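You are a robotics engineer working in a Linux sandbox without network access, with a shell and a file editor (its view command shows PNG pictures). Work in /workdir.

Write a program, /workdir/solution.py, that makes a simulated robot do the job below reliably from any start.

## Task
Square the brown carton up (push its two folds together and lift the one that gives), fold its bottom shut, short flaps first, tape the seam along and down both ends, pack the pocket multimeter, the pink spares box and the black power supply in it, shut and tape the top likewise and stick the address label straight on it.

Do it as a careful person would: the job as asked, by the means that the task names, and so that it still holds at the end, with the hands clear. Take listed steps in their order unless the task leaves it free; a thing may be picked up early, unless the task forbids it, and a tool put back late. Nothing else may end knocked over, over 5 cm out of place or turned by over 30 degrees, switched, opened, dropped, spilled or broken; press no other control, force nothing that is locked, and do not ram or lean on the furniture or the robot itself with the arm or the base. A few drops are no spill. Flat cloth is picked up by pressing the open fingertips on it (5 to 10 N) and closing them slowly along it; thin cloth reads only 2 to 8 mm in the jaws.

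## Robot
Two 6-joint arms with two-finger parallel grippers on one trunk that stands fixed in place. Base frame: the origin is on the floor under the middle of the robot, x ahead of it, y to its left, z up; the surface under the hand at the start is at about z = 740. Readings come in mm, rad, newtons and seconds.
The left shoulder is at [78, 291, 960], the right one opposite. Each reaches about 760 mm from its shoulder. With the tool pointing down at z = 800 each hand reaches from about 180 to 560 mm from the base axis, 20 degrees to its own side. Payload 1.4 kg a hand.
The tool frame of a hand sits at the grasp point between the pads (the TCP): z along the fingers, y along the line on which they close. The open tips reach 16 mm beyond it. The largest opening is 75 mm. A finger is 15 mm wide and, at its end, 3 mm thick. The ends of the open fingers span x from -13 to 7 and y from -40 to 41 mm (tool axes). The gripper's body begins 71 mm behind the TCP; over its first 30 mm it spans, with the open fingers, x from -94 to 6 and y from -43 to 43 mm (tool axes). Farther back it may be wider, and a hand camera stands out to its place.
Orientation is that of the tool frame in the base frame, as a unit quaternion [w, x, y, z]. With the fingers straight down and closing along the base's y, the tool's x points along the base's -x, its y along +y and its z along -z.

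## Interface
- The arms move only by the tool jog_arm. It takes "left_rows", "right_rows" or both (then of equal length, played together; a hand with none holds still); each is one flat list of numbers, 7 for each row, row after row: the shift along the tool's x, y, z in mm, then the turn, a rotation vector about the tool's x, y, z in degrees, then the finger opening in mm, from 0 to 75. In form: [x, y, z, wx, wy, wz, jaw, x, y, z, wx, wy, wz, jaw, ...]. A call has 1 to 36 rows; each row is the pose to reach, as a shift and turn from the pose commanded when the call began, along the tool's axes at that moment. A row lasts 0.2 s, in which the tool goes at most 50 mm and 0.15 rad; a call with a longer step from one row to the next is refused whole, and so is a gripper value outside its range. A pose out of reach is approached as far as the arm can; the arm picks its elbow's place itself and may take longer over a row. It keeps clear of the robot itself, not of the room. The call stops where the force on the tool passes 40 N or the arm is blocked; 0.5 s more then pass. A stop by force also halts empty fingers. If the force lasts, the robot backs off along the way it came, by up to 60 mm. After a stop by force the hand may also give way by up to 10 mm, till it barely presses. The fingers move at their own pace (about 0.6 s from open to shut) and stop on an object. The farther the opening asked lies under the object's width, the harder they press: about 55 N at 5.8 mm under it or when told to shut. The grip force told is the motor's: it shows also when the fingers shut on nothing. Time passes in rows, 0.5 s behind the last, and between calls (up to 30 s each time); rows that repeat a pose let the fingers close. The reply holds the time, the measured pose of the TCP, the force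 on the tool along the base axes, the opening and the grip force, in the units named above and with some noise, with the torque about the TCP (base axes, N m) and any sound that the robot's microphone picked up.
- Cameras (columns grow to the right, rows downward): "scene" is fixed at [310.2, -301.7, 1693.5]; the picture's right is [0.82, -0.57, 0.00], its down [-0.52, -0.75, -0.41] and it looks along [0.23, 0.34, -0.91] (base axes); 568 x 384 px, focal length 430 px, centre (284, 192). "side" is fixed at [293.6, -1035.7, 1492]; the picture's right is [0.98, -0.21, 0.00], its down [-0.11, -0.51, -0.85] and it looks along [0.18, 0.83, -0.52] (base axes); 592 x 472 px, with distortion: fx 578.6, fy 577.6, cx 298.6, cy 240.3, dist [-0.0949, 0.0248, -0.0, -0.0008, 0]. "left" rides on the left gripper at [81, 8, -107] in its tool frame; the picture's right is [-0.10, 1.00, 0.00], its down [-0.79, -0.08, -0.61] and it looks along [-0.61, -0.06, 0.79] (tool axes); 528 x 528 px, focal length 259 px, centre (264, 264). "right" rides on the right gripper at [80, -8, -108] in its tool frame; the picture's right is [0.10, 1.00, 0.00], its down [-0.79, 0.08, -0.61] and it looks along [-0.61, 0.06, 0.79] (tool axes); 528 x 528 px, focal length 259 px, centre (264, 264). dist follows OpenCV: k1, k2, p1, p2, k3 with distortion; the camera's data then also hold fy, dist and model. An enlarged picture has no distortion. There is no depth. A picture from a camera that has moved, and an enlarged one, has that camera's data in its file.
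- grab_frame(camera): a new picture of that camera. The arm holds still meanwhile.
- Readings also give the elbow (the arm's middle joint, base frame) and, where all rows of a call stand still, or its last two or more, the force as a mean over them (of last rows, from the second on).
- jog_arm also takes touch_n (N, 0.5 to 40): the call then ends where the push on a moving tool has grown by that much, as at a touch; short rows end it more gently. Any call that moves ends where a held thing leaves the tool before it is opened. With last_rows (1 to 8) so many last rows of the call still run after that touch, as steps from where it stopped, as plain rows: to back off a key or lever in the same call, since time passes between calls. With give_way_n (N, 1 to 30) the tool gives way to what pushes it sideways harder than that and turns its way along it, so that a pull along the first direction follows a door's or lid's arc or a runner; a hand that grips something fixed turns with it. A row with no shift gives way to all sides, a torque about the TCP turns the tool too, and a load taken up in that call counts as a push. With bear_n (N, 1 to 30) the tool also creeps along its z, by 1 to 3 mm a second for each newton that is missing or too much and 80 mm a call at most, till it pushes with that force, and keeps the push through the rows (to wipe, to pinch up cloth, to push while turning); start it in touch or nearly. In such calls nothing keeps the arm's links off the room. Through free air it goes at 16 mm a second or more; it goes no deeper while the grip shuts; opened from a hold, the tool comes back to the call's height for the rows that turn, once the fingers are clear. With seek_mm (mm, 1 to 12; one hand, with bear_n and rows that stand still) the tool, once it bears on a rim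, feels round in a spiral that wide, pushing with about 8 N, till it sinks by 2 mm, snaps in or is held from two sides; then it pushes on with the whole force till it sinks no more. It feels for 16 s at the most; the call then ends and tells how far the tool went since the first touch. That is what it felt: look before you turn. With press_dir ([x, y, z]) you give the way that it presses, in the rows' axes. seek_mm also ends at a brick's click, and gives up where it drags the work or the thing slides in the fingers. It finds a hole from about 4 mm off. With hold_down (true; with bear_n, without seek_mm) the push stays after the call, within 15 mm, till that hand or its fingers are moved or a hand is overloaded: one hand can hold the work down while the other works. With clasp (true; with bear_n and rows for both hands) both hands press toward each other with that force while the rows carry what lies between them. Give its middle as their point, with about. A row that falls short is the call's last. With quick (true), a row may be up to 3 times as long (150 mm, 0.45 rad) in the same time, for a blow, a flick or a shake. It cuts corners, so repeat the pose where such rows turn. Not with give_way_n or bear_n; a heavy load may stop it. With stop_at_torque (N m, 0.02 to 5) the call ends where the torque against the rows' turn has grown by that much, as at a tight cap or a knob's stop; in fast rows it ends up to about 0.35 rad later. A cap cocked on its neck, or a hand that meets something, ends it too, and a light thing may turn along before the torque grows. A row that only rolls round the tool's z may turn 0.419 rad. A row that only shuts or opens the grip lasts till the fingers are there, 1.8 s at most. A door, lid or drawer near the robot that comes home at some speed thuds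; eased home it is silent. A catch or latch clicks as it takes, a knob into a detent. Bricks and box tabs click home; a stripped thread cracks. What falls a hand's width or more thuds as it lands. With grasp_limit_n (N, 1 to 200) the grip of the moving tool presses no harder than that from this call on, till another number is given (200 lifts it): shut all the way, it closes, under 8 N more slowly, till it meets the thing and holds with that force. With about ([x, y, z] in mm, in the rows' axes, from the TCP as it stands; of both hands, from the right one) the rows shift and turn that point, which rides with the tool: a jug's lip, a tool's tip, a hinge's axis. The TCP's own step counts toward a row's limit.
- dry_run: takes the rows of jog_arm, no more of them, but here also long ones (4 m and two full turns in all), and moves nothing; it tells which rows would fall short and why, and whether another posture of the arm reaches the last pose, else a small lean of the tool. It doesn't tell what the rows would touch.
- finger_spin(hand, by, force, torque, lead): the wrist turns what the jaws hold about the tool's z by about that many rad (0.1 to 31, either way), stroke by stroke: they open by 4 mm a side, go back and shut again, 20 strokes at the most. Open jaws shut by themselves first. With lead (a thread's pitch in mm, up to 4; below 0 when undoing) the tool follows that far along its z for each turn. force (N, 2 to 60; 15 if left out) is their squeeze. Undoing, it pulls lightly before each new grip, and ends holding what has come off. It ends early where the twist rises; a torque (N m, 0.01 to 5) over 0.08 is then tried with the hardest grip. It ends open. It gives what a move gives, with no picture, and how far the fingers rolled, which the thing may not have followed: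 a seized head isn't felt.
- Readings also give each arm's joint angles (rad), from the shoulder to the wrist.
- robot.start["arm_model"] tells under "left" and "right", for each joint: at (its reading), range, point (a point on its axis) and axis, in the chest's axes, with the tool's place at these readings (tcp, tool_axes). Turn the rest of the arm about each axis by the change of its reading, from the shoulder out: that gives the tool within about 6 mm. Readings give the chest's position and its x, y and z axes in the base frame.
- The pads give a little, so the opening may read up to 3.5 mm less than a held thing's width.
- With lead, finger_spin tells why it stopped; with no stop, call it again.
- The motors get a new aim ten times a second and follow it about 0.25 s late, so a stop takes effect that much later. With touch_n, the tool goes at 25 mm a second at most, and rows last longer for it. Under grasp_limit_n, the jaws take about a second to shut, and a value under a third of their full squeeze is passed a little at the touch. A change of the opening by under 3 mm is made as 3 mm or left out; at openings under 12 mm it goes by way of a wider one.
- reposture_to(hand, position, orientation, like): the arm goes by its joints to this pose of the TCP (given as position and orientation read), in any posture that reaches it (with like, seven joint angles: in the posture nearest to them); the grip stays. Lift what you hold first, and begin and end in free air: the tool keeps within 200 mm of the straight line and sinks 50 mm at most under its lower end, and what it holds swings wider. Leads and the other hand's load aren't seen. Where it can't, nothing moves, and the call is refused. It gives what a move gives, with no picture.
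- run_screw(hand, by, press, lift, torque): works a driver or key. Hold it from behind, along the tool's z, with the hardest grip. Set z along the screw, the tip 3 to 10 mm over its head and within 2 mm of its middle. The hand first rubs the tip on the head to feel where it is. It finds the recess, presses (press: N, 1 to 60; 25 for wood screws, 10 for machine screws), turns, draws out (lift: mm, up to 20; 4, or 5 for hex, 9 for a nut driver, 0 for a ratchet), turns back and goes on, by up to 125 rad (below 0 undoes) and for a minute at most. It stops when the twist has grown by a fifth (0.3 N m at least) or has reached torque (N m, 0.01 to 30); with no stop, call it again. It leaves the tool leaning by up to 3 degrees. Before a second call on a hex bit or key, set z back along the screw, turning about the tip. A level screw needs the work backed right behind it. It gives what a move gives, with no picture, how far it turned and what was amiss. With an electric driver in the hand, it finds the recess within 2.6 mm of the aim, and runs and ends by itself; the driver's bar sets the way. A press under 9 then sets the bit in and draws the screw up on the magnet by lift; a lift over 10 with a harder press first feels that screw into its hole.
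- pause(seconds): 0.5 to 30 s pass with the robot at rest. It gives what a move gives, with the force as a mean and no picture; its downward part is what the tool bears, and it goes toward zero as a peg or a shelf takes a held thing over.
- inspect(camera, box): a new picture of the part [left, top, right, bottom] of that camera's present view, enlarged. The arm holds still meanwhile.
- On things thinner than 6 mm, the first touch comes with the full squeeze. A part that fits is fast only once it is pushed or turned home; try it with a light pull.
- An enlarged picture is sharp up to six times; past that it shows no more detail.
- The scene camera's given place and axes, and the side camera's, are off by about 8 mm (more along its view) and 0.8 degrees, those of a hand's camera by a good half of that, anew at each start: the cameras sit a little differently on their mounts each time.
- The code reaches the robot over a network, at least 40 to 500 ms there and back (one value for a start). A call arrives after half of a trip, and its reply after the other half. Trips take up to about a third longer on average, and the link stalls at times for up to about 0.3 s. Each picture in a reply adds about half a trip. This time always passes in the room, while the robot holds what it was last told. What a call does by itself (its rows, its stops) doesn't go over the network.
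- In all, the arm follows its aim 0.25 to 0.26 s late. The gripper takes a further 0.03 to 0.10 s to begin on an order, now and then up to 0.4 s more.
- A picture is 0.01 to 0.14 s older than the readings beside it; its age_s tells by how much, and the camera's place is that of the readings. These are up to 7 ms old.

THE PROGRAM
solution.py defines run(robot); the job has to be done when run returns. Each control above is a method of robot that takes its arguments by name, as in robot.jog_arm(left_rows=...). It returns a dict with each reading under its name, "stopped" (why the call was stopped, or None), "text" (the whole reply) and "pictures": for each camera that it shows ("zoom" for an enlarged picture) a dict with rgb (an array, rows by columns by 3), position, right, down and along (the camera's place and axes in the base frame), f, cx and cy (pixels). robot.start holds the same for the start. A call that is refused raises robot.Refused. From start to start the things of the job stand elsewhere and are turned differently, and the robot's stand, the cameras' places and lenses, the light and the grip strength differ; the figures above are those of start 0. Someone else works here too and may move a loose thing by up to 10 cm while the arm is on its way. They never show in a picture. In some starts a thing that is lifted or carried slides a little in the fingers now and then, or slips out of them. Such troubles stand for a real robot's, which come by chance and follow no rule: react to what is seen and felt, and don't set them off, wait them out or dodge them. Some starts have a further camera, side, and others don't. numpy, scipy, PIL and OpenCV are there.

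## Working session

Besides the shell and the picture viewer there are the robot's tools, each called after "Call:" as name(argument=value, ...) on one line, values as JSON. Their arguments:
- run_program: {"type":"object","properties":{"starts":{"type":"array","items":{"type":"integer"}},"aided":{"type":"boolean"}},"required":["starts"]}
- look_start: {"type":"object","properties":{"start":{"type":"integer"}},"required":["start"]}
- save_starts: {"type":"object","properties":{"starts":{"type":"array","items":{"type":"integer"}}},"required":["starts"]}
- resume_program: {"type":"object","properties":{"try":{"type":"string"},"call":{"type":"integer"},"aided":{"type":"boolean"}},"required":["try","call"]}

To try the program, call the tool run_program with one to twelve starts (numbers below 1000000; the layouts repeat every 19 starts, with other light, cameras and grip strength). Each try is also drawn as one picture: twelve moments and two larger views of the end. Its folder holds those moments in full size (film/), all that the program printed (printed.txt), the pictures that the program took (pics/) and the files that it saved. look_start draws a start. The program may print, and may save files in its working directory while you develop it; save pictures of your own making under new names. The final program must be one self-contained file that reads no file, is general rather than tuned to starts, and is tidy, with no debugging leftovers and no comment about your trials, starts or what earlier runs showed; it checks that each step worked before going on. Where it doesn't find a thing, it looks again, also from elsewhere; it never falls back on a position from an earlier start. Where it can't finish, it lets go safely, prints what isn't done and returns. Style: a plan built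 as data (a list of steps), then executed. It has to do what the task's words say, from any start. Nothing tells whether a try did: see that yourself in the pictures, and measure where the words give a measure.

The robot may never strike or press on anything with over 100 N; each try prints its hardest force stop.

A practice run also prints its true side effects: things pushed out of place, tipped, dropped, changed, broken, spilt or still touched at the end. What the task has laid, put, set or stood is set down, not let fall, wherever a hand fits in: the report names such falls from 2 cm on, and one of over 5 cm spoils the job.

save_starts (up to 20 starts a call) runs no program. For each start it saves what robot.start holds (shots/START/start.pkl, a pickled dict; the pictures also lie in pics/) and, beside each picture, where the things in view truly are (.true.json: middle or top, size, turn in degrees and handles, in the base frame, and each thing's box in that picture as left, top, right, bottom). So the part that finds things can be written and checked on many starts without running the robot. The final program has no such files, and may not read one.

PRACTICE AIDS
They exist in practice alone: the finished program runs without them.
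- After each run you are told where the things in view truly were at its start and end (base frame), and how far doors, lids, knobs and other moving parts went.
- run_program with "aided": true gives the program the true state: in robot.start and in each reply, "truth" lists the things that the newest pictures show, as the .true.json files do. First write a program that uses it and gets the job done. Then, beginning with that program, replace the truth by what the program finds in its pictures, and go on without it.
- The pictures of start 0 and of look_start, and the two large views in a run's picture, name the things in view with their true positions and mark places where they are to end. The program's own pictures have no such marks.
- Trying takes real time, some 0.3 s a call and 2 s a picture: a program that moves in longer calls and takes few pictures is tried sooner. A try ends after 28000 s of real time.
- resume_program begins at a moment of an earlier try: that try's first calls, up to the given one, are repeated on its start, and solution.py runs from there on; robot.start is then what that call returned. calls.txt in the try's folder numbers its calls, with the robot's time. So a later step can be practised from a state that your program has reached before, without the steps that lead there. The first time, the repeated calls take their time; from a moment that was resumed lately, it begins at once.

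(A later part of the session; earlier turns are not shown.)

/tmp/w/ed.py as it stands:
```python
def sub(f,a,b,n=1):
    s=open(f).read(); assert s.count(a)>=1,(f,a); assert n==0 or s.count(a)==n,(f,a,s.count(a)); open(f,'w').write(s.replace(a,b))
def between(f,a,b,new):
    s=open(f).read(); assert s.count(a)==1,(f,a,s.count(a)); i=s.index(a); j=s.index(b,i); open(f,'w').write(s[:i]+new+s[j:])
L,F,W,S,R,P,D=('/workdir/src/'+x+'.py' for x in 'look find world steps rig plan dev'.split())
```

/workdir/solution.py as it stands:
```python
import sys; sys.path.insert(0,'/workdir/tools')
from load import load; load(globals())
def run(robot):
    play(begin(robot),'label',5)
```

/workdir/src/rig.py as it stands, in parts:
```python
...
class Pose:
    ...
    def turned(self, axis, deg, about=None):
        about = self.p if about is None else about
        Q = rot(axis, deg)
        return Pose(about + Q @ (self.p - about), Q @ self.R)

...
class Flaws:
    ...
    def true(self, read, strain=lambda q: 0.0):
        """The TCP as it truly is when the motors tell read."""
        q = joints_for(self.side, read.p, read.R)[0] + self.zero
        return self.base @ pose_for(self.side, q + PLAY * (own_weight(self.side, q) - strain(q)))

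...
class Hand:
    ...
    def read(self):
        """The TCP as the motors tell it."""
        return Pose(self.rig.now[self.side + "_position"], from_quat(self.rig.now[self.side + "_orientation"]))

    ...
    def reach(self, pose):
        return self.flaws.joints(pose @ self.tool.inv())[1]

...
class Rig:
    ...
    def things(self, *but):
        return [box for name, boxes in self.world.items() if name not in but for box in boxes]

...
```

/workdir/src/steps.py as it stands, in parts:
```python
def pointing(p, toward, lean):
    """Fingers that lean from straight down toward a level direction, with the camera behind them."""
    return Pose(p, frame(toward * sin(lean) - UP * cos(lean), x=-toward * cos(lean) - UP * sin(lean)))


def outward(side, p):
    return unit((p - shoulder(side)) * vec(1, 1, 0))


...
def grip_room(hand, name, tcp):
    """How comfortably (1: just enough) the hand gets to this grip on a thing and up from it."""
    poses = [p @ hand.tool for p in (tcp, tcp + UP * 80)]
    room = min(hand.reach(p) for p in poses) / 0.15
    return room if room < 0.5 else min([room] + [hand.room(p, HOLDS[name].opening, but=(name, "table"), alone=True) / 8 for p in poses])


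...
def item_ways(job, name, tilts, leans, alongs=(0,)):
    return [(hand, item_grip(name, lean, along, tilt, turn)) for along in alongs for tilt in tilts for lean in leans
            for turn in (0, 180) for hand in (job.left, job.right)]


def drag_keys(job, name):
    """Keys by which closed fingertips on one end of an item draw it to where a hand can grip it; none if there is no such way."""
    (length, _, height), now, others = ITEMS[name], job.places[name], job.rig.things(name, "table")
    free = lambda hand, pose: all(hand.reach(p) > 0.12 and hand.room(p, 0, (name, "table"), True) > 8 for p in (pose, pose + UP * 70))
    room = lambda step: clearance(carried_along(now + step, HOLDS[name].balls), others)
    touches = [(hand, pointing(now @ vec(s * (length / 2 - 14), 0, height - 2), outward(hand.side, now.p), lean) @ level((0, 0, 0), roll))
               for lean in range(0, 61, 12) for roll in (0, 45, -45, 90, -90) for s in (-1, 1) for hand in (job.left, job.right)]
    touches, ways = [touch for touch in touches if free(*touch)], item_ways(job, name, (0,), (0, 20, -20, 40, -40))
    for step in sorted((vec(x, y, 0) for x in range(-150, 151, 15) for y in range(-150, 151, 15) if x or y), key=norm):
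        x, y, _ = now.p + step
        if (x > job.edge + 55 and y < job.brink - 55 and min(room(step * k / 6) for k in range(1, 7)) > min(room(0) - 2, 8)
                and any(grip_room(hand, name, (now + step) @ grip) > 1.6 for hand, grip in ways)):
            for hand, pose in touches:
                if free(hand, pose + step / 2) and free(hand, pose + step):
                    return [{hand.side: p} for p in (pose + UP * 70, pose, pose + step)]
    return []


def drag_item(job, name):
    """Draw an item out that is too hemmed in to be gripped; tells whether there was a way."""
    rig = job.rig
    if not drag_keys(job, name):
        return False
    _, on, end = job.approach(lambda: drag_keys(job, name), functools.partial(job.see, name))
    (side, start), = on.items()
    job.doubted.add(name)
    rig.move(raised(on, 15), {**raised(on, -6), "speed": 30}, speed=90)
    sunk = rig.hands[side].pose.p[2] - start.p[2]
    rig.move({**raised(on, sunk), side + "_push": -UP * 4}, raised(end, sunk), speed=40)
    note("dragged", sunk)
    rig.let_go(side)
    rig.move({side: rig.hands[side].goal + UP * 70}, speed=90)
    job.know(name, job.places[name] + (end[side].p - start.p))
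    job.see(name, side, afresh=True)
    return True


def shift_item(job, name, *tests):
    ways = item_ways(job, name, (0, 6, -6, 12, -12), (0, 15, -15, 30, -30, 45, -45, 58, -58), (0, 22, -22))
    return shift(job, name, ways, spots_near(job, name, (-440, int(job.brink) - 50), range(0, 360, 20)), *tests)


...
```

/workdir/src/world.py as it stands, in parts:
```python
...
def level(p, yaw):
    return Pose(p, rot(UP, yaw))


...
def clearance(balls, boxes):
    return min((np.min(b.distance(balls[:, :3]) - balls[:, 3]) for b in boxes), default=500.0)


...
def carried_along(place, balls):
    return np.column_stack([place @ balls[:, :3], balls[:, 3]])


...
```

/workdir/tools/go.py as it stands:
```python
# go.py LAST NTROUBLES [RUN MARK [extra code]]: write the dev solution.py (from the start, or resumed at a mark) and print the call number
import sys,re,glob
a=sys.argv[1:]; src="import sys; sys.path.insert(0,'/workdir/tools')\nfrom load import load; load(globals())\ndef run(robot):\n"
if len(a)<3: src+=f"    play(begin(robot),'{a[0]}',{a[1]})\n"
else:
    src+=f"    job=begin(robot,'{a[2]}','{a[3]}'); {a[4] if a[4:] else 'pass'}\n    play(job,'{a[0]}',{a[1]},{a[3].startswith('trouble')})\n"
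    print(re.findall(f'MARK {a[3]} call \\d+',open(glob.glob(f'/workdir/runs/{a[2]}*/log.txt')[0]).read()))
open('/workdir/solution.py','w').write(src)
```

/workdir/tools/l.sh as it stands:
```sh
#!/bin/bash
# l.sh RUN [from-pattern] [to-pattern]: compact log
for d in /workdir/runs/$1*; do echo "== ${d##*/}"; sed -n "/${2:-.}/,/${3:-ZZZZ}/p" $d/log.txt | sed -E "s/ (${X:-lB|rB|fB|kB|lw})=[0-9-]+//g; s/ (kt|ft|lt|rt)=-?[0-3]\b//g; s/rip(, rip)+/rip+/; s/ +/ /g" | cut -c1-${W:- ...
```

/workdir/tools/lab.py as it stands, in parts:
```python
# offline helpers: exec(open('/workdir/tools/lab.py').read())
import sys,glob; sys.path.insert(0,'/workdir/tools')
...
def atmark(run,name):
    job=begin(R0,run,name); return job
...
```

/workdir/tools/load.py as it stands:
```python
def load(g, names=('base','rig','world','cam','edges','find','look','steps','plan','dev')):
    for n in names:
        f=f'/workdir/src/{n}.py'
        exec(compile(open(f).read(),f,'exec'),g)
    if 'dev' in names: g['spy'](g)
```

View /workdir/v/a.png

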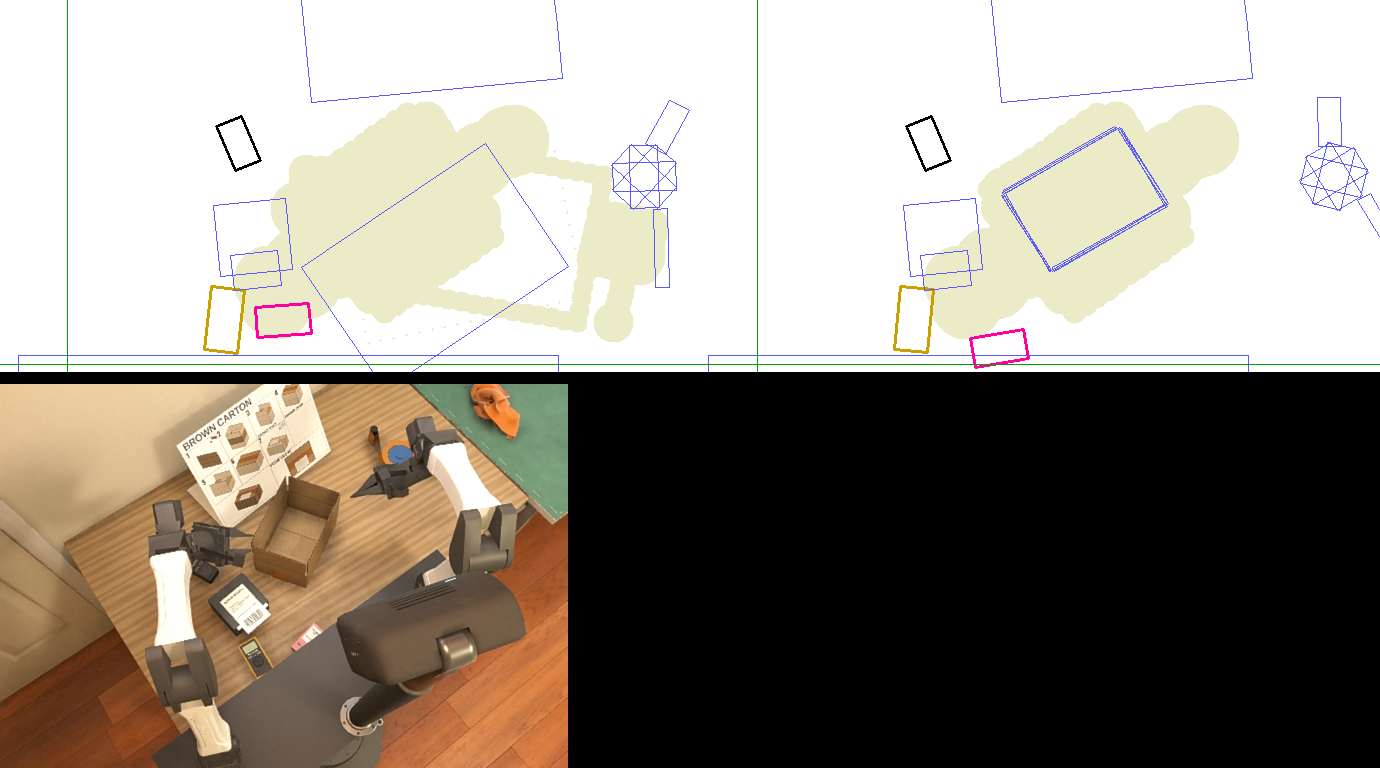

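```bash
cd /workdir && W=200 tools/l.sh 069_start11 1 30; cat runs/069_start11/calls.txt | sed -n 74,84p | cut -c1-150; python3 - <<'E'
import pickle,glob
for m in ('share','trouble1','trouble2','room','stood'):
    import numpy as np
    d=pickle.load(open(f'/workdir/runs/069_start11/mark_{m}.pkl','rb'))['tr']['pink spares box']; print(m,d['centre'],d['yaw'],d.get('tilt'))
E
```

```text
== 069_start11
survey edge 152.0 368.0 worst 2.6
MARK survey call 61 t=141
MARK share call 61 t=141
 see multimeter p29 e0.61 c0.39 d0.2 moved [0.8 0.9] err [0.8 1.7] -0.0
TROUBLE room the thing is out of reach @make_room:244>drag_item:208
 at lm-1,1,0 F0,-1,0 rm0,0,0 F0,0,0 C 275 -179 742 -56 0
MARK trouble1 call 64 t=176
 see pink p31 e0.73 c0.14 d0.2 UNSURE moved [0.4 0.2] err [-0.9 -0.3] -0.0
 see pink p31 e0.73 c0.14 d0.2 UNSURE moved [0.4 0.2] err [-0.9 -0.3] -0.0
 see pink p32 e0.66 c0.27 d0.4 UNSURE moved [1.5 0.4] err [-1.9 0.3] 0.6
 see pink p31 e0.72 c0.22 d0.2 UNSURE moved [0.7 0. ] err [-1.2 -0.1] 0.2
 see pink p33 e0.80 c0.73 d0.4 moved [1.4 0.7] err [-1. 1.1] 0.9
took pink spares box 0.0 lm-1,1,1 F0,-1,11 rm0,0,-2 F0,0,0 C 275 -179 742 -56 0
TROUBLE room the pink spares box is not in the fingers @make_room:244>move_aside:239>shift_item:224>shift:156>pick_up:105
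 at lm-1,1,1 F0,-1,11 rm0,0,-2 F0,0,0 C 275 -179 742 -56 0
MARK trouble2 call 82 t=224
 see pink p35 e0.19 c0.29 d0.8 UNSURE moved [56.4 10.2] err [-0.1 10.5] -16.3
 see pink p35 e0.66 c0.89 d0.4 moved [65.6 4.9] err [ 0.3 -0.3] -1.2
MARK room call 93 t=246
 see carton p37 e0.44 c0.87 d0.2 moved [0.2 0.1] err [ 0.3 -0.3] 0.3
drag lm3,1,0 F0,0,6 rm-2,-2,0 F3,-1,8 C 389 -241 742 -97 0
 see carton p39 e0.42 c0.95 d0.2 moved [3.6 2.5] err [-0.3 0.4] -0.3
 see carton p41 e0.44 c0.94 d0.3 moved [0.6 0.2] err [0.2 0.8] -0.1
table 740.0 738.5 lm-2,0,4 F-2,4,8 rm1,0,3 F2,-3,6 C 390 -241 742 -97 0
between 371.2 4.8 lm-1,-1,1 F2,6,3 rm-1,0,0 F-2,-6,0 C 392 -230 742 -97 0
open 11 lm3,1,-1 F0,12,0 rm-4,0,-4 F0,-12,3 C 392 -228 742 -98 0
far lm7,6,-3 F1,11,1 rm-4,-2,-1 F-1,-10,-1 C 393 -267 828 -99 52
 see box p43 e0.61 d0.2 moved [2.5 0.8] err [0.5 0.3] 0.2 skew -2/-2 [ 0 -1 0 1] 1s
MARK square call 130 t=356
 see box p45 e0.65 d0.4 moved [2.4 0.2] err [ 3.3 -0.1] 0.3 skew -2/-2 [-1 -1 1 0] 1s
carry [ 0. 0. 15.] 0.0 0.0 lm0,1,1 F0,2,-1 rm0,2,1 F0,0,0 C 390 -245 742 -98 0
pinch 3.0 lm1,0,-2 F-2,4,-1 rm0,2,1 F0,0,0 C 418 -243 807 -99 32
down 3.0 lm4,0,3 F1,0,4 rm0,2,1 F0,0,0 C 347 -219 864 -54 90
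 see box p46 e0.57 d0.1 moved [4.4 0.6] err [-0.2 0.9] -0.3 skew 1/1 [-1 -2 0 0] 1s
MARK stood call 143 t=397
 see box p48 e0.66 d0.1 moved [1.5 0. ] err [ 0.5 -0.5] -0.2 skew 1/1 [-1 0 -1 0] 1s
fold lm0,3,-1 F0,1,2 rm-2,-3,-1 F4,-4,2 C 345 -219 864 -55 90
fold lm-1,4,-1 F-2,3,4 rm1,-5,-1 F2,-2,4 C 345 -219 864 -55 90
fold lm-1,4,-4 F1,-3,4 rm2,-4,1 F4,0,4 C 345 -219 864 -55 90
fold lm-5,6,-4 F-1,1,0 rm5,0,0 F-4,2,0 C 345 -219 864 -55 90
 see box p50 e0.44 d0.1 moved [0.6 1. ] err [-0.3 -0.1] -0.3 skew 2/1 [96 84 0 0] 5s
MARK short call 160 t=453
 see box p52 e0.61 d0.1 moved [1. 0.2] err [-0.9 0.7] -0.4 skew 0/1 [93 83 -1 0] 3s
held 2.9 lm-1,2,0 F0,0,0 rm0,-1,0 F0,0,2 C 346 -218 864 -55 90
tucked lm0,-1,0 F-1,3,6 rm0,-1,0 F0,0,2 C 344 -219 864 -55 90
 see box p54 e0.51 d0.1 moved [4.1 0.1] err [0.4 1.1] -0.4 skew 2/3 [90 94 -2 35] 2s
MARK tuck call 174 t=503
 see box p56 e0.65 d0.1 moved [0.5 0.1] err [0.6 0.6] -0.3 skew 3/3 [87 96 -2 36] 2s
fold lm-4,2,-5 F3,1,7 rm0,-2,0 F-4,-1,-1 C 344 -221 864 -55 90
fold lm-7,5,-4 F0,5,14 rm1,-2,0 F-4,-2,-2 C 345 -220 864 -55 90
fold lm-7,4,-4 F6,5,16 rm-1,-2,-2 F-6,-2,4 C 345 -220 864 -55 90
fold lm-6,5,-4 F1,2,15 rm-3,-4,-2 F-3,-1,5 C 344 -221 864 -55 90
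 see box p58 e0.57 d0.1 moved [1.3 0.4] err [-0.5 -0.5] 0.1 skew 2/3 [91 91 53 53] 2s
MARK long call 190 t=550
 see gun p60 e0.73 c0.83 d0.3 moved [1.2 0. ] err [ 1.6 -2.4] 0.9
took tape gun 21.8 lm3,2,-2 F0,0,0 rm-1,0,2 F0,0,1 C 345 -220 864 -55 90
held 94.7 [2.4 1.3 0.3] -1.3 lm3,2,-2 F0,0,0 rm1,-2,0 F0,-1,-5 C 345 -220 864 -55 90
held 74.6 [-1.2 1.2 0.1] -2.1 lm3,2,-2 F0,0,0 rm0,1,1 F1,-1,-3 C 345 -220 864 -55 90
 see gun p63 e0.67 c0.80 d0.3 moved [5. 0.4] err [ 1. -3.1] 0.6
 see gun p64 e0.80 c0.28 d0.2 moved [0.7 0.4] err [ 0.4 -3.4] 0.9
took tape gun 21.8 lm3,2,-2 F0,0,0 rm1,1,1 F0,0,1 C 345 -220 864 -55 90
held 89.6 [-0.8 -0.3 -0.2] -1.4 lm3,2,-2 F0,0,0 rm0,1,0 F-1,1,-5 C 345 -220 864 -55 90
 see box p66 e0.53 d0.2 moved [3.8 0.1] err [-4.1 0.8] -0.0 skew 2/3 [93 90 52 53] 1s
held 97.9 [-0.6 -0.7 0.5] -0.7 lm-5,9,-9 F-3,4,22 rm1,0,0 F0,0,-4 C 345 -220 864 -55 90
tape [131.5 0.2 -49. ] lm-5,9,-9 F-3,4,22 rm-1,2,2 F3,-3,-3 C 345 -220 864 -55 90
tape [125.7 1.4 -51. ] lm-5,9,-9 F-2,4,22 rm4,-3,0 F4,-6,-2 C 345 -220 864 -55 90
tape [125.1 0.3 -5.1] rip lm-5,9,-9 F-4,5,21 rm2,-3,0 F2,-3,-6 C 345 -220 864 -55 90
tape [104.7 -0.5 22.1] lm-5,9,-9 F-3,4,22 rm0,-1,2 F3,-1,-3 C 345 -220 864 -55 90
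tape [106.1 0.5 13.7] rip lm-5,9,-9 F-3,4,22 rm2,-1,0 F0,0,6 C 345 -220 864 -55 90
tape [81.8 1.7 14.3] rip lm-5,9,-9 F-4,4,22 rm0,4,-1 F2,-2,5 C 345 -220 864 -55 90
tape [ 8.8 0.5 14.1] rip+ lm-5,9,-9 F-3,3,22 rm0,1,-1 F2,-1,6 C 345 -220 864 -55 90
aside [-82. 57. 175.5] 0.0 5.2 19.3 112.7 rip+ lm-5,9,-9 F-3,3,22 rm0,1,-1 F2,-1,6 C 345 -220 864 -55 90
held 94.6 [-0.3 0.2 0.7] 0.2 lm-4,-3,2 F-2,1,21 rm-1,2,-1 F1,-1,6 C 345 -220 864 -55 90
tape [-94.3 1.3 10.7] rip+ lm-5,-3,2 F-2,2,20 rm-1,4,-5 F0,-3,2 C 345 -219 864 -55 90
tape [-104. 1.8 10. ] rip lm-5,-3,2 F-2,1,20 rm-2,6,-5 F0,-1,4 C 345 -219 864 -55 90
tape [-112.7 3. 9.7] lm-5,-3,2 F-3,1,20 rm-2,8,-6 F0,-1,2 C 345 -219 864 -55 90
tape [-139.3 4.3 -11.1] lm-5,-3,2 F-2,0,21 rm-12,25,-27 F0,-2,-5 C 345 -219 864 -55 90
tape [-123.9 0.6 -11.5] rip lm-5,-3,2 F-1,0,20 rm0,1,2 F-5,7,-4 C 346 -220 864 -55 90
tape [-124.5 1. -49.6] rip lm-5,-3,2 F-2,2,20 rm0,1,1 F-4,6,-2 C 346 -220 864 -55 90
tape [-207.7 2.2 -52.9] lm-5,-4,2 F-1,1,20 rm1,3,2 F0,-3,-4 C 346 -220 864 -55 90
held 92.1 [-0.8 -0.1 0. ] -1.1 lm-2,1,-1 F1,0,0 rm0,0,2 F0,0,-5 C 346 -220 864 -55 90
 see gun p70 e0.79 c0.29 d0.1 moved [0.5 0.6] err [ 2. -3.1] 0.5
 see box p71 e0.54 d0.1 moved [5.8 0.1] err [ 1.4 -2.1] 0.1 skew 2/3 [90 90 90 90] 1s
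orange [8.5 8.1 8.2 8.4 8.3 8.4 8.4 8.2 8.2 8.2 8.3 8.3 8.3 8.1 7.8] [nan 5.9 6.6] [1. 1.1 1.1] lm-1,1,-1 F-1,1,0 rm0,0,-1 F1,-2,-1 C 346 -220 864 -55 90
 see box p75 e0.53 d0.1 moved [0.9 0.2] err [ 0.8 -2.7] 0.3 skew 2/3 [90 90 90 90] 1s
orange [8.5 8.1 8.2 8.4 8.3 8.4 8.4 8.2 8.2 8.3 8.3 8.3 8.3 8.2 8. ] [6.6 6.8 7. ] [2.7 2.6 2.7] lm0,1,1 F-2,1,-1 rm-1,2,0 F-1,1,1 C 346 -220 864 -55 90
MARK tape call 259 t=710
 see box p79 e0.40 d0.3 moved [1.4 0.2] err [ 0.1 -1.5] 0.1 skew 3/3 [90 90 90 90] 1s
roll lm0,1,2 F-7,10,0 rm7,-5,-2 F8,-11,2 C 350 -224 864 -54 90
roll lm0,1,0 F-6,9,-2 rm5,-7,-7 F7,-10,-2 C 363 -218 893 -55 101
roll lm3,0,2 F-6,10,-2 rm2,-9,-10 F2,-7,-2 C 411 -193 953 -57 150
roll lm2,5,-3 F-8,13,1 rm1,-7,-4 F1,-10,1 C 467 -159 903 -64 176
roll lm1,1,-1 F2,-2,-1 rm-1,1,-1 F2,-1,-1 C 466 -154 895 -63 180
 see box p81 e0.59 d0.1 moved [9.6 1.7] err [ 1.3 -1.8] -0.5 skew -3/3 [-1 0 2 1] 1s
 see box p81 e0.11 d0.3 UNSURE moved [55.5 4. ] err [-12. -50.9] -2.8 skew 1/3 [ 1 -1 -1 -2] 2s
 see box p81 e0.15 d0.1 UNSURE moved [55.3 3.8] err [ -8.9 -51.1] -2.6 skew -0/3 [90 90 90 90] 2s
MARK up call 274 t=754
 see box p83 e0.69 d0.5 moved [0.8 0.1] err [ 1.9 -1.2] -0.4 skew -3/3 [0 0 3 1] 2s
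carry [ 0. 0. 15.] 0.0 0.0 lm2,1,0 F0,3,0 rm2,0,-1 F1,-1,0 C 466 -154 895 -63 180
pinch 3.1 lm1,2,-5 F0,0,-2 rm2,0,-1 F1,0,0 C 539 -117 897 -63 144
down 3.1 lm1,2,0 F0,0,1 rm2,0,-1 F0,0,0 C 493 -133 804 -60 92
 see box p84 e0.57 d0.1 moved [3.1 0.3] err [-0.2 -1.9] -0.1 skew -3/3 [ 0 -1 2 -2] 1s
MARK stood call 287 t=794
TROUBLE pm the pocket multimeter is out of reach @pack:710>hand_over:704
 at lm0,-1,-1 F2,-1,1 rm-2,-1,-3 F2,-2,1 C 496 -133 790 -60 90
MARK trouble3 call 288 t=794
 see box p87 e0.56 d0.1 moved [2. 0.2] err [-1.2 -0.2] -0.3 skew -3/3 [ 9 0 0 -1] 2s
 see box p87 e0.56 d0.1 moved [2. 0.2] err [-1.3 -0.2] -0.3 skew -3/3 [ 9 0 0 -1] 3s
 see box p87 e0.15 d0.3 UNSURE moved [4.9 0.2] err [ 4.6 -1.6] -0.2 skew 4/3 [ 0 0 47 37] 2s
 see box p87 e0.26 d0.2 UNSURE moved [3.1 0.2] err [0.9 1. ] -0.3 skew -0/3 [90 90 90 90] 1s
TROUBLE pm the pocket multimeter is out of reach @pack:710>hand_over:704
 at lm0,0,1 F-2,0,0 rm-3,0,-1 F2,-1,1 C 496 -133 790 -60 90
MARK trouble4 call 300 t=828
 see box p90 e0.51 d0.2 moved [0.8 0.1] err [-0.6 0.1] -0.2 skew -3/3 [-1 -1 0 -1] 3s
 see box p90 e0.51 d0.2 moved [0.8 0.1] err [-0.5 0.1] -0.2 skew -3/3 [ 0 -1 0 -1] 3s
 see box p90 e0.15 d0.3 UNSURE moved [9. 1.2] err [3.5 7.9] 0.9 skew 3/3 [ 0 -1 51 39] 2s
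 see box p90 e0.28 d0.2 moved [1.6 0.1] err [-0.4 1.1] -0.4 skew -2/3 [90 90 90 90] 1s
TROUBLE pm the pocket multimeter is out of reach @pack:710>hand_over:704
 at lm-2,1,-1 F-1,0,0 rm0,-2,1 F0,-1,0 C 496 -133 790 -60 90
MARK trouble5 call 312 t=868
74 208.0 s jog_arm
75 208.0 s grab_frame
76 212.4 s jog_arm
77 212.5 s grab_frame
78 215.1 s jog_arm
79 216.1 s jog_arm
80 218.7 s jog_arm
81 223.6 s jog_arm
82 223.7 s grab_frame
83 224.7 s jog_arm
84 225.8 s jog_arm
share [227.0, 11.0, 754.0] -176.0 0
trouble1 [227.0, 11.0, 754.0] -176.0 0
trouble2 [180.0, -32.0, 754.0] -169.0 0
room [180.0, -32.0, 754.0] -169.0 0
stood [180.0, -32.0, 754.0] -169.0 0
```

```bash
cd /workdir && python3 - <<'E'
import json,glob
for n in range(19):
    t=json.load(open(glob.glob(f'/workdir/shots/{n}/**/*scene*.true.json',recursive=True)[0]))
    t=t if isinstance(t,list) else t.get('things') or list(t.values())[0]
    if n==11: print([(x['name'],x.get('centre') or x.get('top'),x.get('size')) for x in t if 'carton' not in x['name']])
    print(n,[(x['name'].split()[-1][:4],[int(v) for v in x['centre'][:2]],int(x['yaw'])) for x in t if x['name'] in('pink spares box','pocket multimeter','black power supply','address label')])
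E
```

```text
0 [('mult', [516, 271], -132), ('box', [389, 198], 136), ('supp', [501, 120], 1), ('labe', [629, 182], -87)]
1 [('mult', [311, 192], -145), ('box', [278, 38], -130), ('supp', [399, -10], 79), ('labe', [542, 63], -115)]
2 [('mult', [504, 32], -174), ('box', [356, 53], -37), ('supp', [612, 7], 27), ('labe', [615, 130], -90)]
3 [('mult', [281, 144], -89), ('box', [283, 43], 11), ('supp', [408, 39], -84), ('labe', [397, 182], -101)]
4 [('mult', [271, 73], 87), ('box', [249, -14], -81), ('supp', [408, 108], 172), ('labe', [492, 10], -82)]
5 [('mult', [314, 98], -68), ('box', [327, -11], 8), ('supp', [549, -103], 123), ('labe', [488, 32], -64)]
6 [('mult', [326, 247], 87), ('box', [354, 121], -3), ('supp', [389, 15], -95), ('labe', [519, 126], -96)]
7 [('mult', [553, 270], -11), ('box', [387, 138], -158), ('supp', [516, 125], -108), ('labe', [668, 159], -85)]
8 [('mult', [406, 294], 42), ('box', [390, 145], -93), ('supp', [537, 118], -103), ('labe', [615, 230], -90)]
9 [('mult', [390, 99], 103), ('box', [222, -18], 26), ('supp', [363, -24], 116), ('labe', [498, 63], -88)]
10 [('mult', [382, 202], -12), ('box', [331, 70], -5), ('supp', [424, 75], 140), ('labe', [557, 225], -106)]
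[('pocket multimeter', [227.0, 108.0, 754.0], [55.0, 105.0, 29.0]), ('pink spares box', [227.0, 11.0, 754.0], [50.0, 90.0, 28.0]), ('black power supply', [521.0, 86.0, 755.0], [45.0, 80.0, 30.0]), ('address label', [339.0, 60.0, 815.0], [76.0, 114.0, 0.0]), ('label feeder', [365.0, 63.0, 777.0], [120.0, 118.0, 75.0])]
11 [('mult', [227, 108], -95), ('box', [227, 11], -176), ('supp', [521, 86], -67), ('labe', [339, 60], -84)]
12 [('mult', [448, 5], 91), ('box', [451, 190], -126), ('supp', [654, -39], -83), ('labe', [637, 93], -100)]
13 [('mult', [395, 242], -9), ('box', [491, 78], 16), ('supp', [551, 206], 130), ('labe', [708, 63], -95)]
14 [('mult', [423, 127], -112), ('box', [405, 15], -87), ('supp', [630, -21], 140), ('labe', [544, 130], -96)]
15 [('mult', [522, 100], -177), ('box', [474, -19], -83), ('supp', [679, -35], 148), ('labe', [662, 105], -103)]
16 [('mult', [457, 198], -113), ('box', [360, 77], 102), ('supp', [459, 17], 12), ('labe', [602, 72], -71)]
17 [('mult', [535, 186], 12), ('box', [387, 54], -35), ('supp', [521, 17], -81), ('labe', [666, 100], -53)]
18 [('mult', [399, 55], -144), ('box', [338, 233], 119), ('supp', [553, -10], -122), ('labe', [527, 135], -85)]
```

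```bash
cd /workdir && cat > /tmp/w/c9.py <<'E'
exec(open('/tmp/w/ed.py').read())
s=open(S).read(); a=s.index('def drag_keys('); b=s.index('def shift_item(')
s=s[:a]+'''def drag_keys(job, name, margins):
    """Keys by which closed fingertips on one end of an item draw it to where a hand can grip it, with the first of some margins
    for the hand that can be kept; none if there is no such way."""
    (length, width, height), now, others = ITEMS[name], job.places[name], job.rig.things(name, "table")
    ways, room = item_ways(job, name, (0,), (0, 20, -20, 40, -40)), lambda step: clearance(carried_along(now + step, HOLDS[name].balls), others)

    def margin(hand, pose):
        poses = (pose, pose + UP * 70)
        least = min(hand.reach(p) for p in poses) / 0.015
        return least if least < 0 else min(least, *(hand.room(p, 0, (name, "table"), True) for p in poses))

    def leads_out(step):
        x, y, _ = now.p + step
        return (x > job.edge + 55 and y < job.brink - 55 and min(room(step * k / 6) for k in range(1, 7)) > min(room(0) - 2, 8)
                and any(grip_room(hand, name, (now + step) @ grip) > 1.6 for hand, grip in ways))

    touches = []
    for across, tilt, lean, roll, end, hand in itertools.product((0, 1, -1), (0, 20, -20), range(0, 61, 15), (0, 45, -45, 90, -90), (1, -1),
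                                                                 (job.left, job.right)):
        spot, out = now @ vec(end * (length / 2 - 14), across * (width / 2 - 11), height - 2), outward(hand.side, now.p)
        pose = pointing(spot, out, lean).turned(out, tilt) @ level((0, 0, 0), roll)
        touches.append((margin(hand, pose), hand, pose))
    steps = sorted((vec(x, y, 0) for x in range(-150, 151, 15) for y in range(-150, 151, 15) if x or y), key=norm)
    steps = list(itertools.islice(filter(leads_out, steps), 30))
    for least in margins:
        roomy = [(hand, pose) for kept, hand, pose in touches if kept > least]
        for step, (hand, pose) in itertools.product(steps, roomy[::1 + len(roomy) // 40]):
            if margin(hand, pose + step) > least and margin(hand, pose + step / 2) > least:
                return [{hand.side: p} for p in (pose + UP * 70, pose, pose + step)]
    return []


'''+s[s.index('def drag_item('):]
open(S,'w').write(s)
sub(S,'if not drag_keys(job, name):','if not drag_keys(job, name, (5,)):')
sub(S,'lambda: drag_keys(job, name),','lambda: drag_keys(job, name, (13, 9, 5, 1)),')
exec(open('/workdir/tools/lab.py').read())
for m in ('share','stood'):
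    job=atmark('069_start11',m)
    for name in (METER,SPARES):
        for mg in ((13,),(9,),(5,)):
            t=time.time(); k=drag_keys(job,name,mg); print(m,name,mg,[{s:(np.round(p.p)) for s,p in x.items()} for x in k[1:]],k and np.round(list(k[0].values())[0].R[:,2],2).tolist(),round(time.time()-t,1))
E
python3 /tmp/w/c9.py
```

```text
share pocket multimeter (13,) [{'left': array([267., 119., 767.])}, {'left': array([267., 224., 767.])}] [0.0, 0.0, -1.0] 1.7
share pocket multimeter (9,) [{'left': array([265., 102., 767.])}, {'left': array([265., 207., 767.])}] [0.17, -0.2, -0.97] 1.7
share pocket multimeter (5,) [{'left': array([265., 102., 767.])}, {'left': array([265., 207., 767.])}] [0.17, -0.2, -0.97] 1.8
share pink spares box (13,) [] [] 1.6
share pink spares box (9,) [] [] 1.5
share pink spares box (5,) [] [] 1.6
stood pocket multimeter (13,) [{'left': array([267., 119., 767.])}, {'left': array([267., 224., 767.])}] [0.0, 0.0, -1.0] 2.7
stood pocket multimeter (9,) [{'left': array([266., 103., 767.])}, {'left': array([266., 208., 767.])}] [0.26, 0.22, -0.94] 2.6
stood pocket multimeter (5,) [{'left': array([266., 103., 767.])}, {'left': array([266., 208., 767.])}] [0.17, -0.2, -0.97] 2.5
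stood pink spares box (13,) [] [] 4.0
stood pink spares box (9,) [] [] 4.1
stood pink spares box (5,) [] [] 4.1
```

```bash
cd /workdir && cat > /tmp/w/c10.py <<'E'
exec(open('/workdir/tools/lab.py').read())
import inspect
src=open('/workdir/src/steps.py').read(); src=src[src.index('def drag_keys('):src.index('def drag_item(')].replace("    for least in margins:","    print(len(steps),[s[:2].tolist() for s in steps[:8]],sorted([(round(k),h.side) for k,h,p in touches])[-5:])\n    for least in margins:")
exec(src)
ims=[]
for m in ('room','stood'):
    job=atmark('069_start11',m); print(drag_keys(job,SPARES,(1,)))
    now=job.places[SPARES]; ways=item_ways(job,SPARES,(0,),(0,20,-20,40,-40)); ways2=item_ways(job,SPARES,(0,12,-12),(0,15,-15,30,-30,45,-45),(0,22,-22))
    for y in range(-90,91,30): print(y,[(round(max(grip_room(h,SPARES,(now+vec(x,y,0))@g) for h,g in ways),1),round(max(grip_room(h,SPARES,(now+vec(x,y,0))@g) for h,g in ways2),1)) for x in range(30,151,30)])
E
python3 /tmp/w/c10.py | sed 's/np.float64//g'
```

```text
0 [] [(7, 'right'), (12, 'right'), (14, 'left'), (14, 'right'), (15, 'right')]
[]
-90 [((-0.5), (0.4)), ((0.0), 0.5), ((0.4), (0.4)), (-0.4, (0.4)), ((-0.2), (0.5))]
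-60 [((0.1), (0.5)), ((-0.6), (0.4)), ((-0.2), (0.5)), ((0.2), (0.5)), ((0.3), (1.0))]
-30 [((0.3), (0.5)), ((0.2), (0.9)), ((0.2), (1.0)), ((-0.2), (0.7)), ((0.0), (1.0))]
0 [((-0.4), (0.8)), ((1.2), (1.2)), ((0.2), (1.2)), ((0.5), (1.0)), ((0.3), (1.0))]
30 [((-1.4), (0.9)), ((1.3), (1.6)), ((-0.6), (0.8)), ((-0.2), (0.9)), ((0.4), (0.8))]
60 [((-0.6), (0.8)), ((0.2), (0.9)), ((0.3), (0.5)), ((-0.2), (0.4)), ((-0.5), (0.2))]
90 [((0.2), (0.4)), ((0.2), (0.5)), ((-0.3), (0.5)), ((-0.8), (0.4)), ((-1.0), (0.3))]
14 [[75.0, -15.0], [75.0, -30.0], [75.0, -45.0], [75.0, -60.0], [60.0, -90.0], [60.0, -105.0], [60.0, -120.0], [75.0, -120.0]] [(4, 'right'), (5, 'left'), (5, 'right'), (7, 'right'), (15, 'right')]
[]
-90 [((-0.5), (0.8)), ((1.6), (3.1)), ((0.4), (1.0)), (-0.4, (0.4)), ((-0.2), (0.5))]
-60 [((0.1), (0.8)), ((0.9), (2.4)), ((0.4), (1.6)), ((0.2), (0.9)), ((0.3), (0.4))]
-30 [((0.3), (0.8)), ((0.7), (1.6)), ((1.1), (1.9)), ((-0.2), (1.3)), ((0.0), (0.5))]
0 [((-0.4), (0.8)), ((1.2), (1.4)), ((0.2), (1.9)), ((0.0), (0.5)), ((0.3), (0.5))]
30 [((-1.4), (0.8)), ((0.8), (1.5)), ((-0.6), (0.7)), ((-0.2), (0.5)), ((0.4), (0.5))]
60 [((-0.6), (0.8)), ((0.2), (0.5)), ((0.3), (0.5)), ((-0.2), (0.4)), ((-0.5), (0.2))]
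90 [((0.2), (0.4)), ((0.2), (0.5)), ((-0.3), (0.5)), ((-0.8), (0.4)), ((-1.0), (0.3))]
```

```bash
cd /workdir && cat > /tmp/w/c11.py <<'E'
exec(open('/tmp/w/ed.py').read())
sub(S,'ways, room = item_ways(job, name, (0,), (0, 20, -20, 40, -40)), lambda step: clearance(carried_along(now + step, HOLDS[name].balls), others)',
 'ways = item_ways(job, name, (0, 12, -12), (0, 15, -15, 30, -30), (0, 22, -22))\n    room = lambda step: clearance(carried_along(now + step, HOLDS[name].balls), others)')
sub(S,'(0, 1, -1), (0, 20, -20), range(0, 61, 15)','(0, 1, -1), (0, 12, -12, 24, -24), range(0, 61, 15)')
exec(open('/workdir/tools/lab.py').read())
src=open('/workdir/src/steps.py').read(); src=src[src.index('def drag_keys('):src.index('def drag_item(')].replace("    for least in margins:","    print(len(steps),[s[:2].tolist() for s in steps[:8]],sorted([(round(k),h.side) for k,h,p in touches])[-5:])\n    for least in margins:")
exec(src)
for m in ('room','stood'):
    job=atmark('069_start11',m)
    for mg in (9,5,1):
        t=time.time(); k=drag_keys(job,SPARES,(mg,)); print(m,mg,[{s:(np.round(p.p)) for s,p in x.items()} for x in k[1:]],k and np.round(list(k[0].values())[0].R[:,2],2).tolist(),round(time.time()-t,1))
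E
python3 /tmp/w/c11.py | sed 's/np.float64//g'
```

```text
5 [[45.0, 15.0], [45.0, -30.0], [75.0, 15.0], [75.0, 30.0], [75.0, 45.0]] [(12, 'left'), (12, 'right'), (15, 'right'), (16, 'right'), (22, 'left')]
room 9 [{'right': array([184., -66., 766.])}, {'right': array([229., -51., 766.])}] [-0.37, 0.17, -0.91] 16.7
5 [[45.0, 15.0], [45.0, -30.0], [75.0, 15.0], [75.0, 30.0], [75.0, 45.0]] [(12, 'left'), (12, 'right'), (15, 'right'), (16, 'right'), (22, 'left')]
room 5 [{'right': array([184., -66., 766.])}, {'right': array([229., -51., 766.])}] [-0.19, 0.09, -0.98] 16.1
5 [[45.0, 15.0], [45.0, -30.0], [75.0, 15.0], [75.0, 30.0], [75.0, 45.0]] [(12, 'left'), (12, 'right'), (15, 'right'), (16, 'right'), (22, 'left')]
room 1 [{'right': array([184., -66., 766.])}, {'right': array([229., -51., 766.])}] [-0.19, 0.09, -0.98] 16.6
30 [[45.0, -15.0], [45.0, -30.0], [60.0, -45.0], [75.0, -15.0], [75.0, -30.0], [60.0, -60.0], [75.0, -45.0], [90.0, 0.0]] [(9, 'left'), (10, 'left'), (10, 'right'), (10, 'right'), (15, 'right')]
stood 9 [] [] 17.3
30 [[45.0, -15.0], [45.0, -30.0], [60.0, -45.0], [75.0, -15.0], [75.0, -30.0], [60.0, -60.0], [75.0, -45.0], [90.0, 0.0]] [(9, 'left'), (10, 'left'), (10, 'right'), (10, 'right'), (15, 'right')]
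stood 5 [] [] 17.9
30 [[45.0, -15.0], [45.0, -30.0], [60.0, -45.0], [75.0, -15.0], [75.0, -30.0], [60.0, -60.0], [75.0, -45.0], [90.0, 0.0]] [(9, 'left'), (10, 'left'), (10, 'right'), (10, 'right'), (15, 'right')]
stood 1 [{'right': array([174.,  -5., 766.])}, {'right': array([219., -20., 766.])}] [-0.19, 0.09, -0.98] 17.4
```

```bash
cd /workdir && cat > /tmp/w/c12.py <<'E'
exec(open('/tmp/w/ed.py').read())
sub(S,'if not drag_keys(job, name, (5,)):','if not drag_keys(job, name, (2,)):')
sub(S,'(13, 9, 5, 1)','(13, 9, 5, 2, -2)')
E
python3 /tmp/w/c12.py
python3 tools/go.py label 1; timeout 500 python3 tools/fake.py 11 2 2>&1 | tail -8; python3 tools/go.py label 6
```

```text
 L11 1224s cpu74 [ 405. -180.]  
     drag_item:228 l hits pocket multimeter -13 (261, 110, 758, 2) 
     tape:589 r hits address label -3 (319, 1, 825, 12)
 L2 1233s cpu51 [ 420. -170.] 
```

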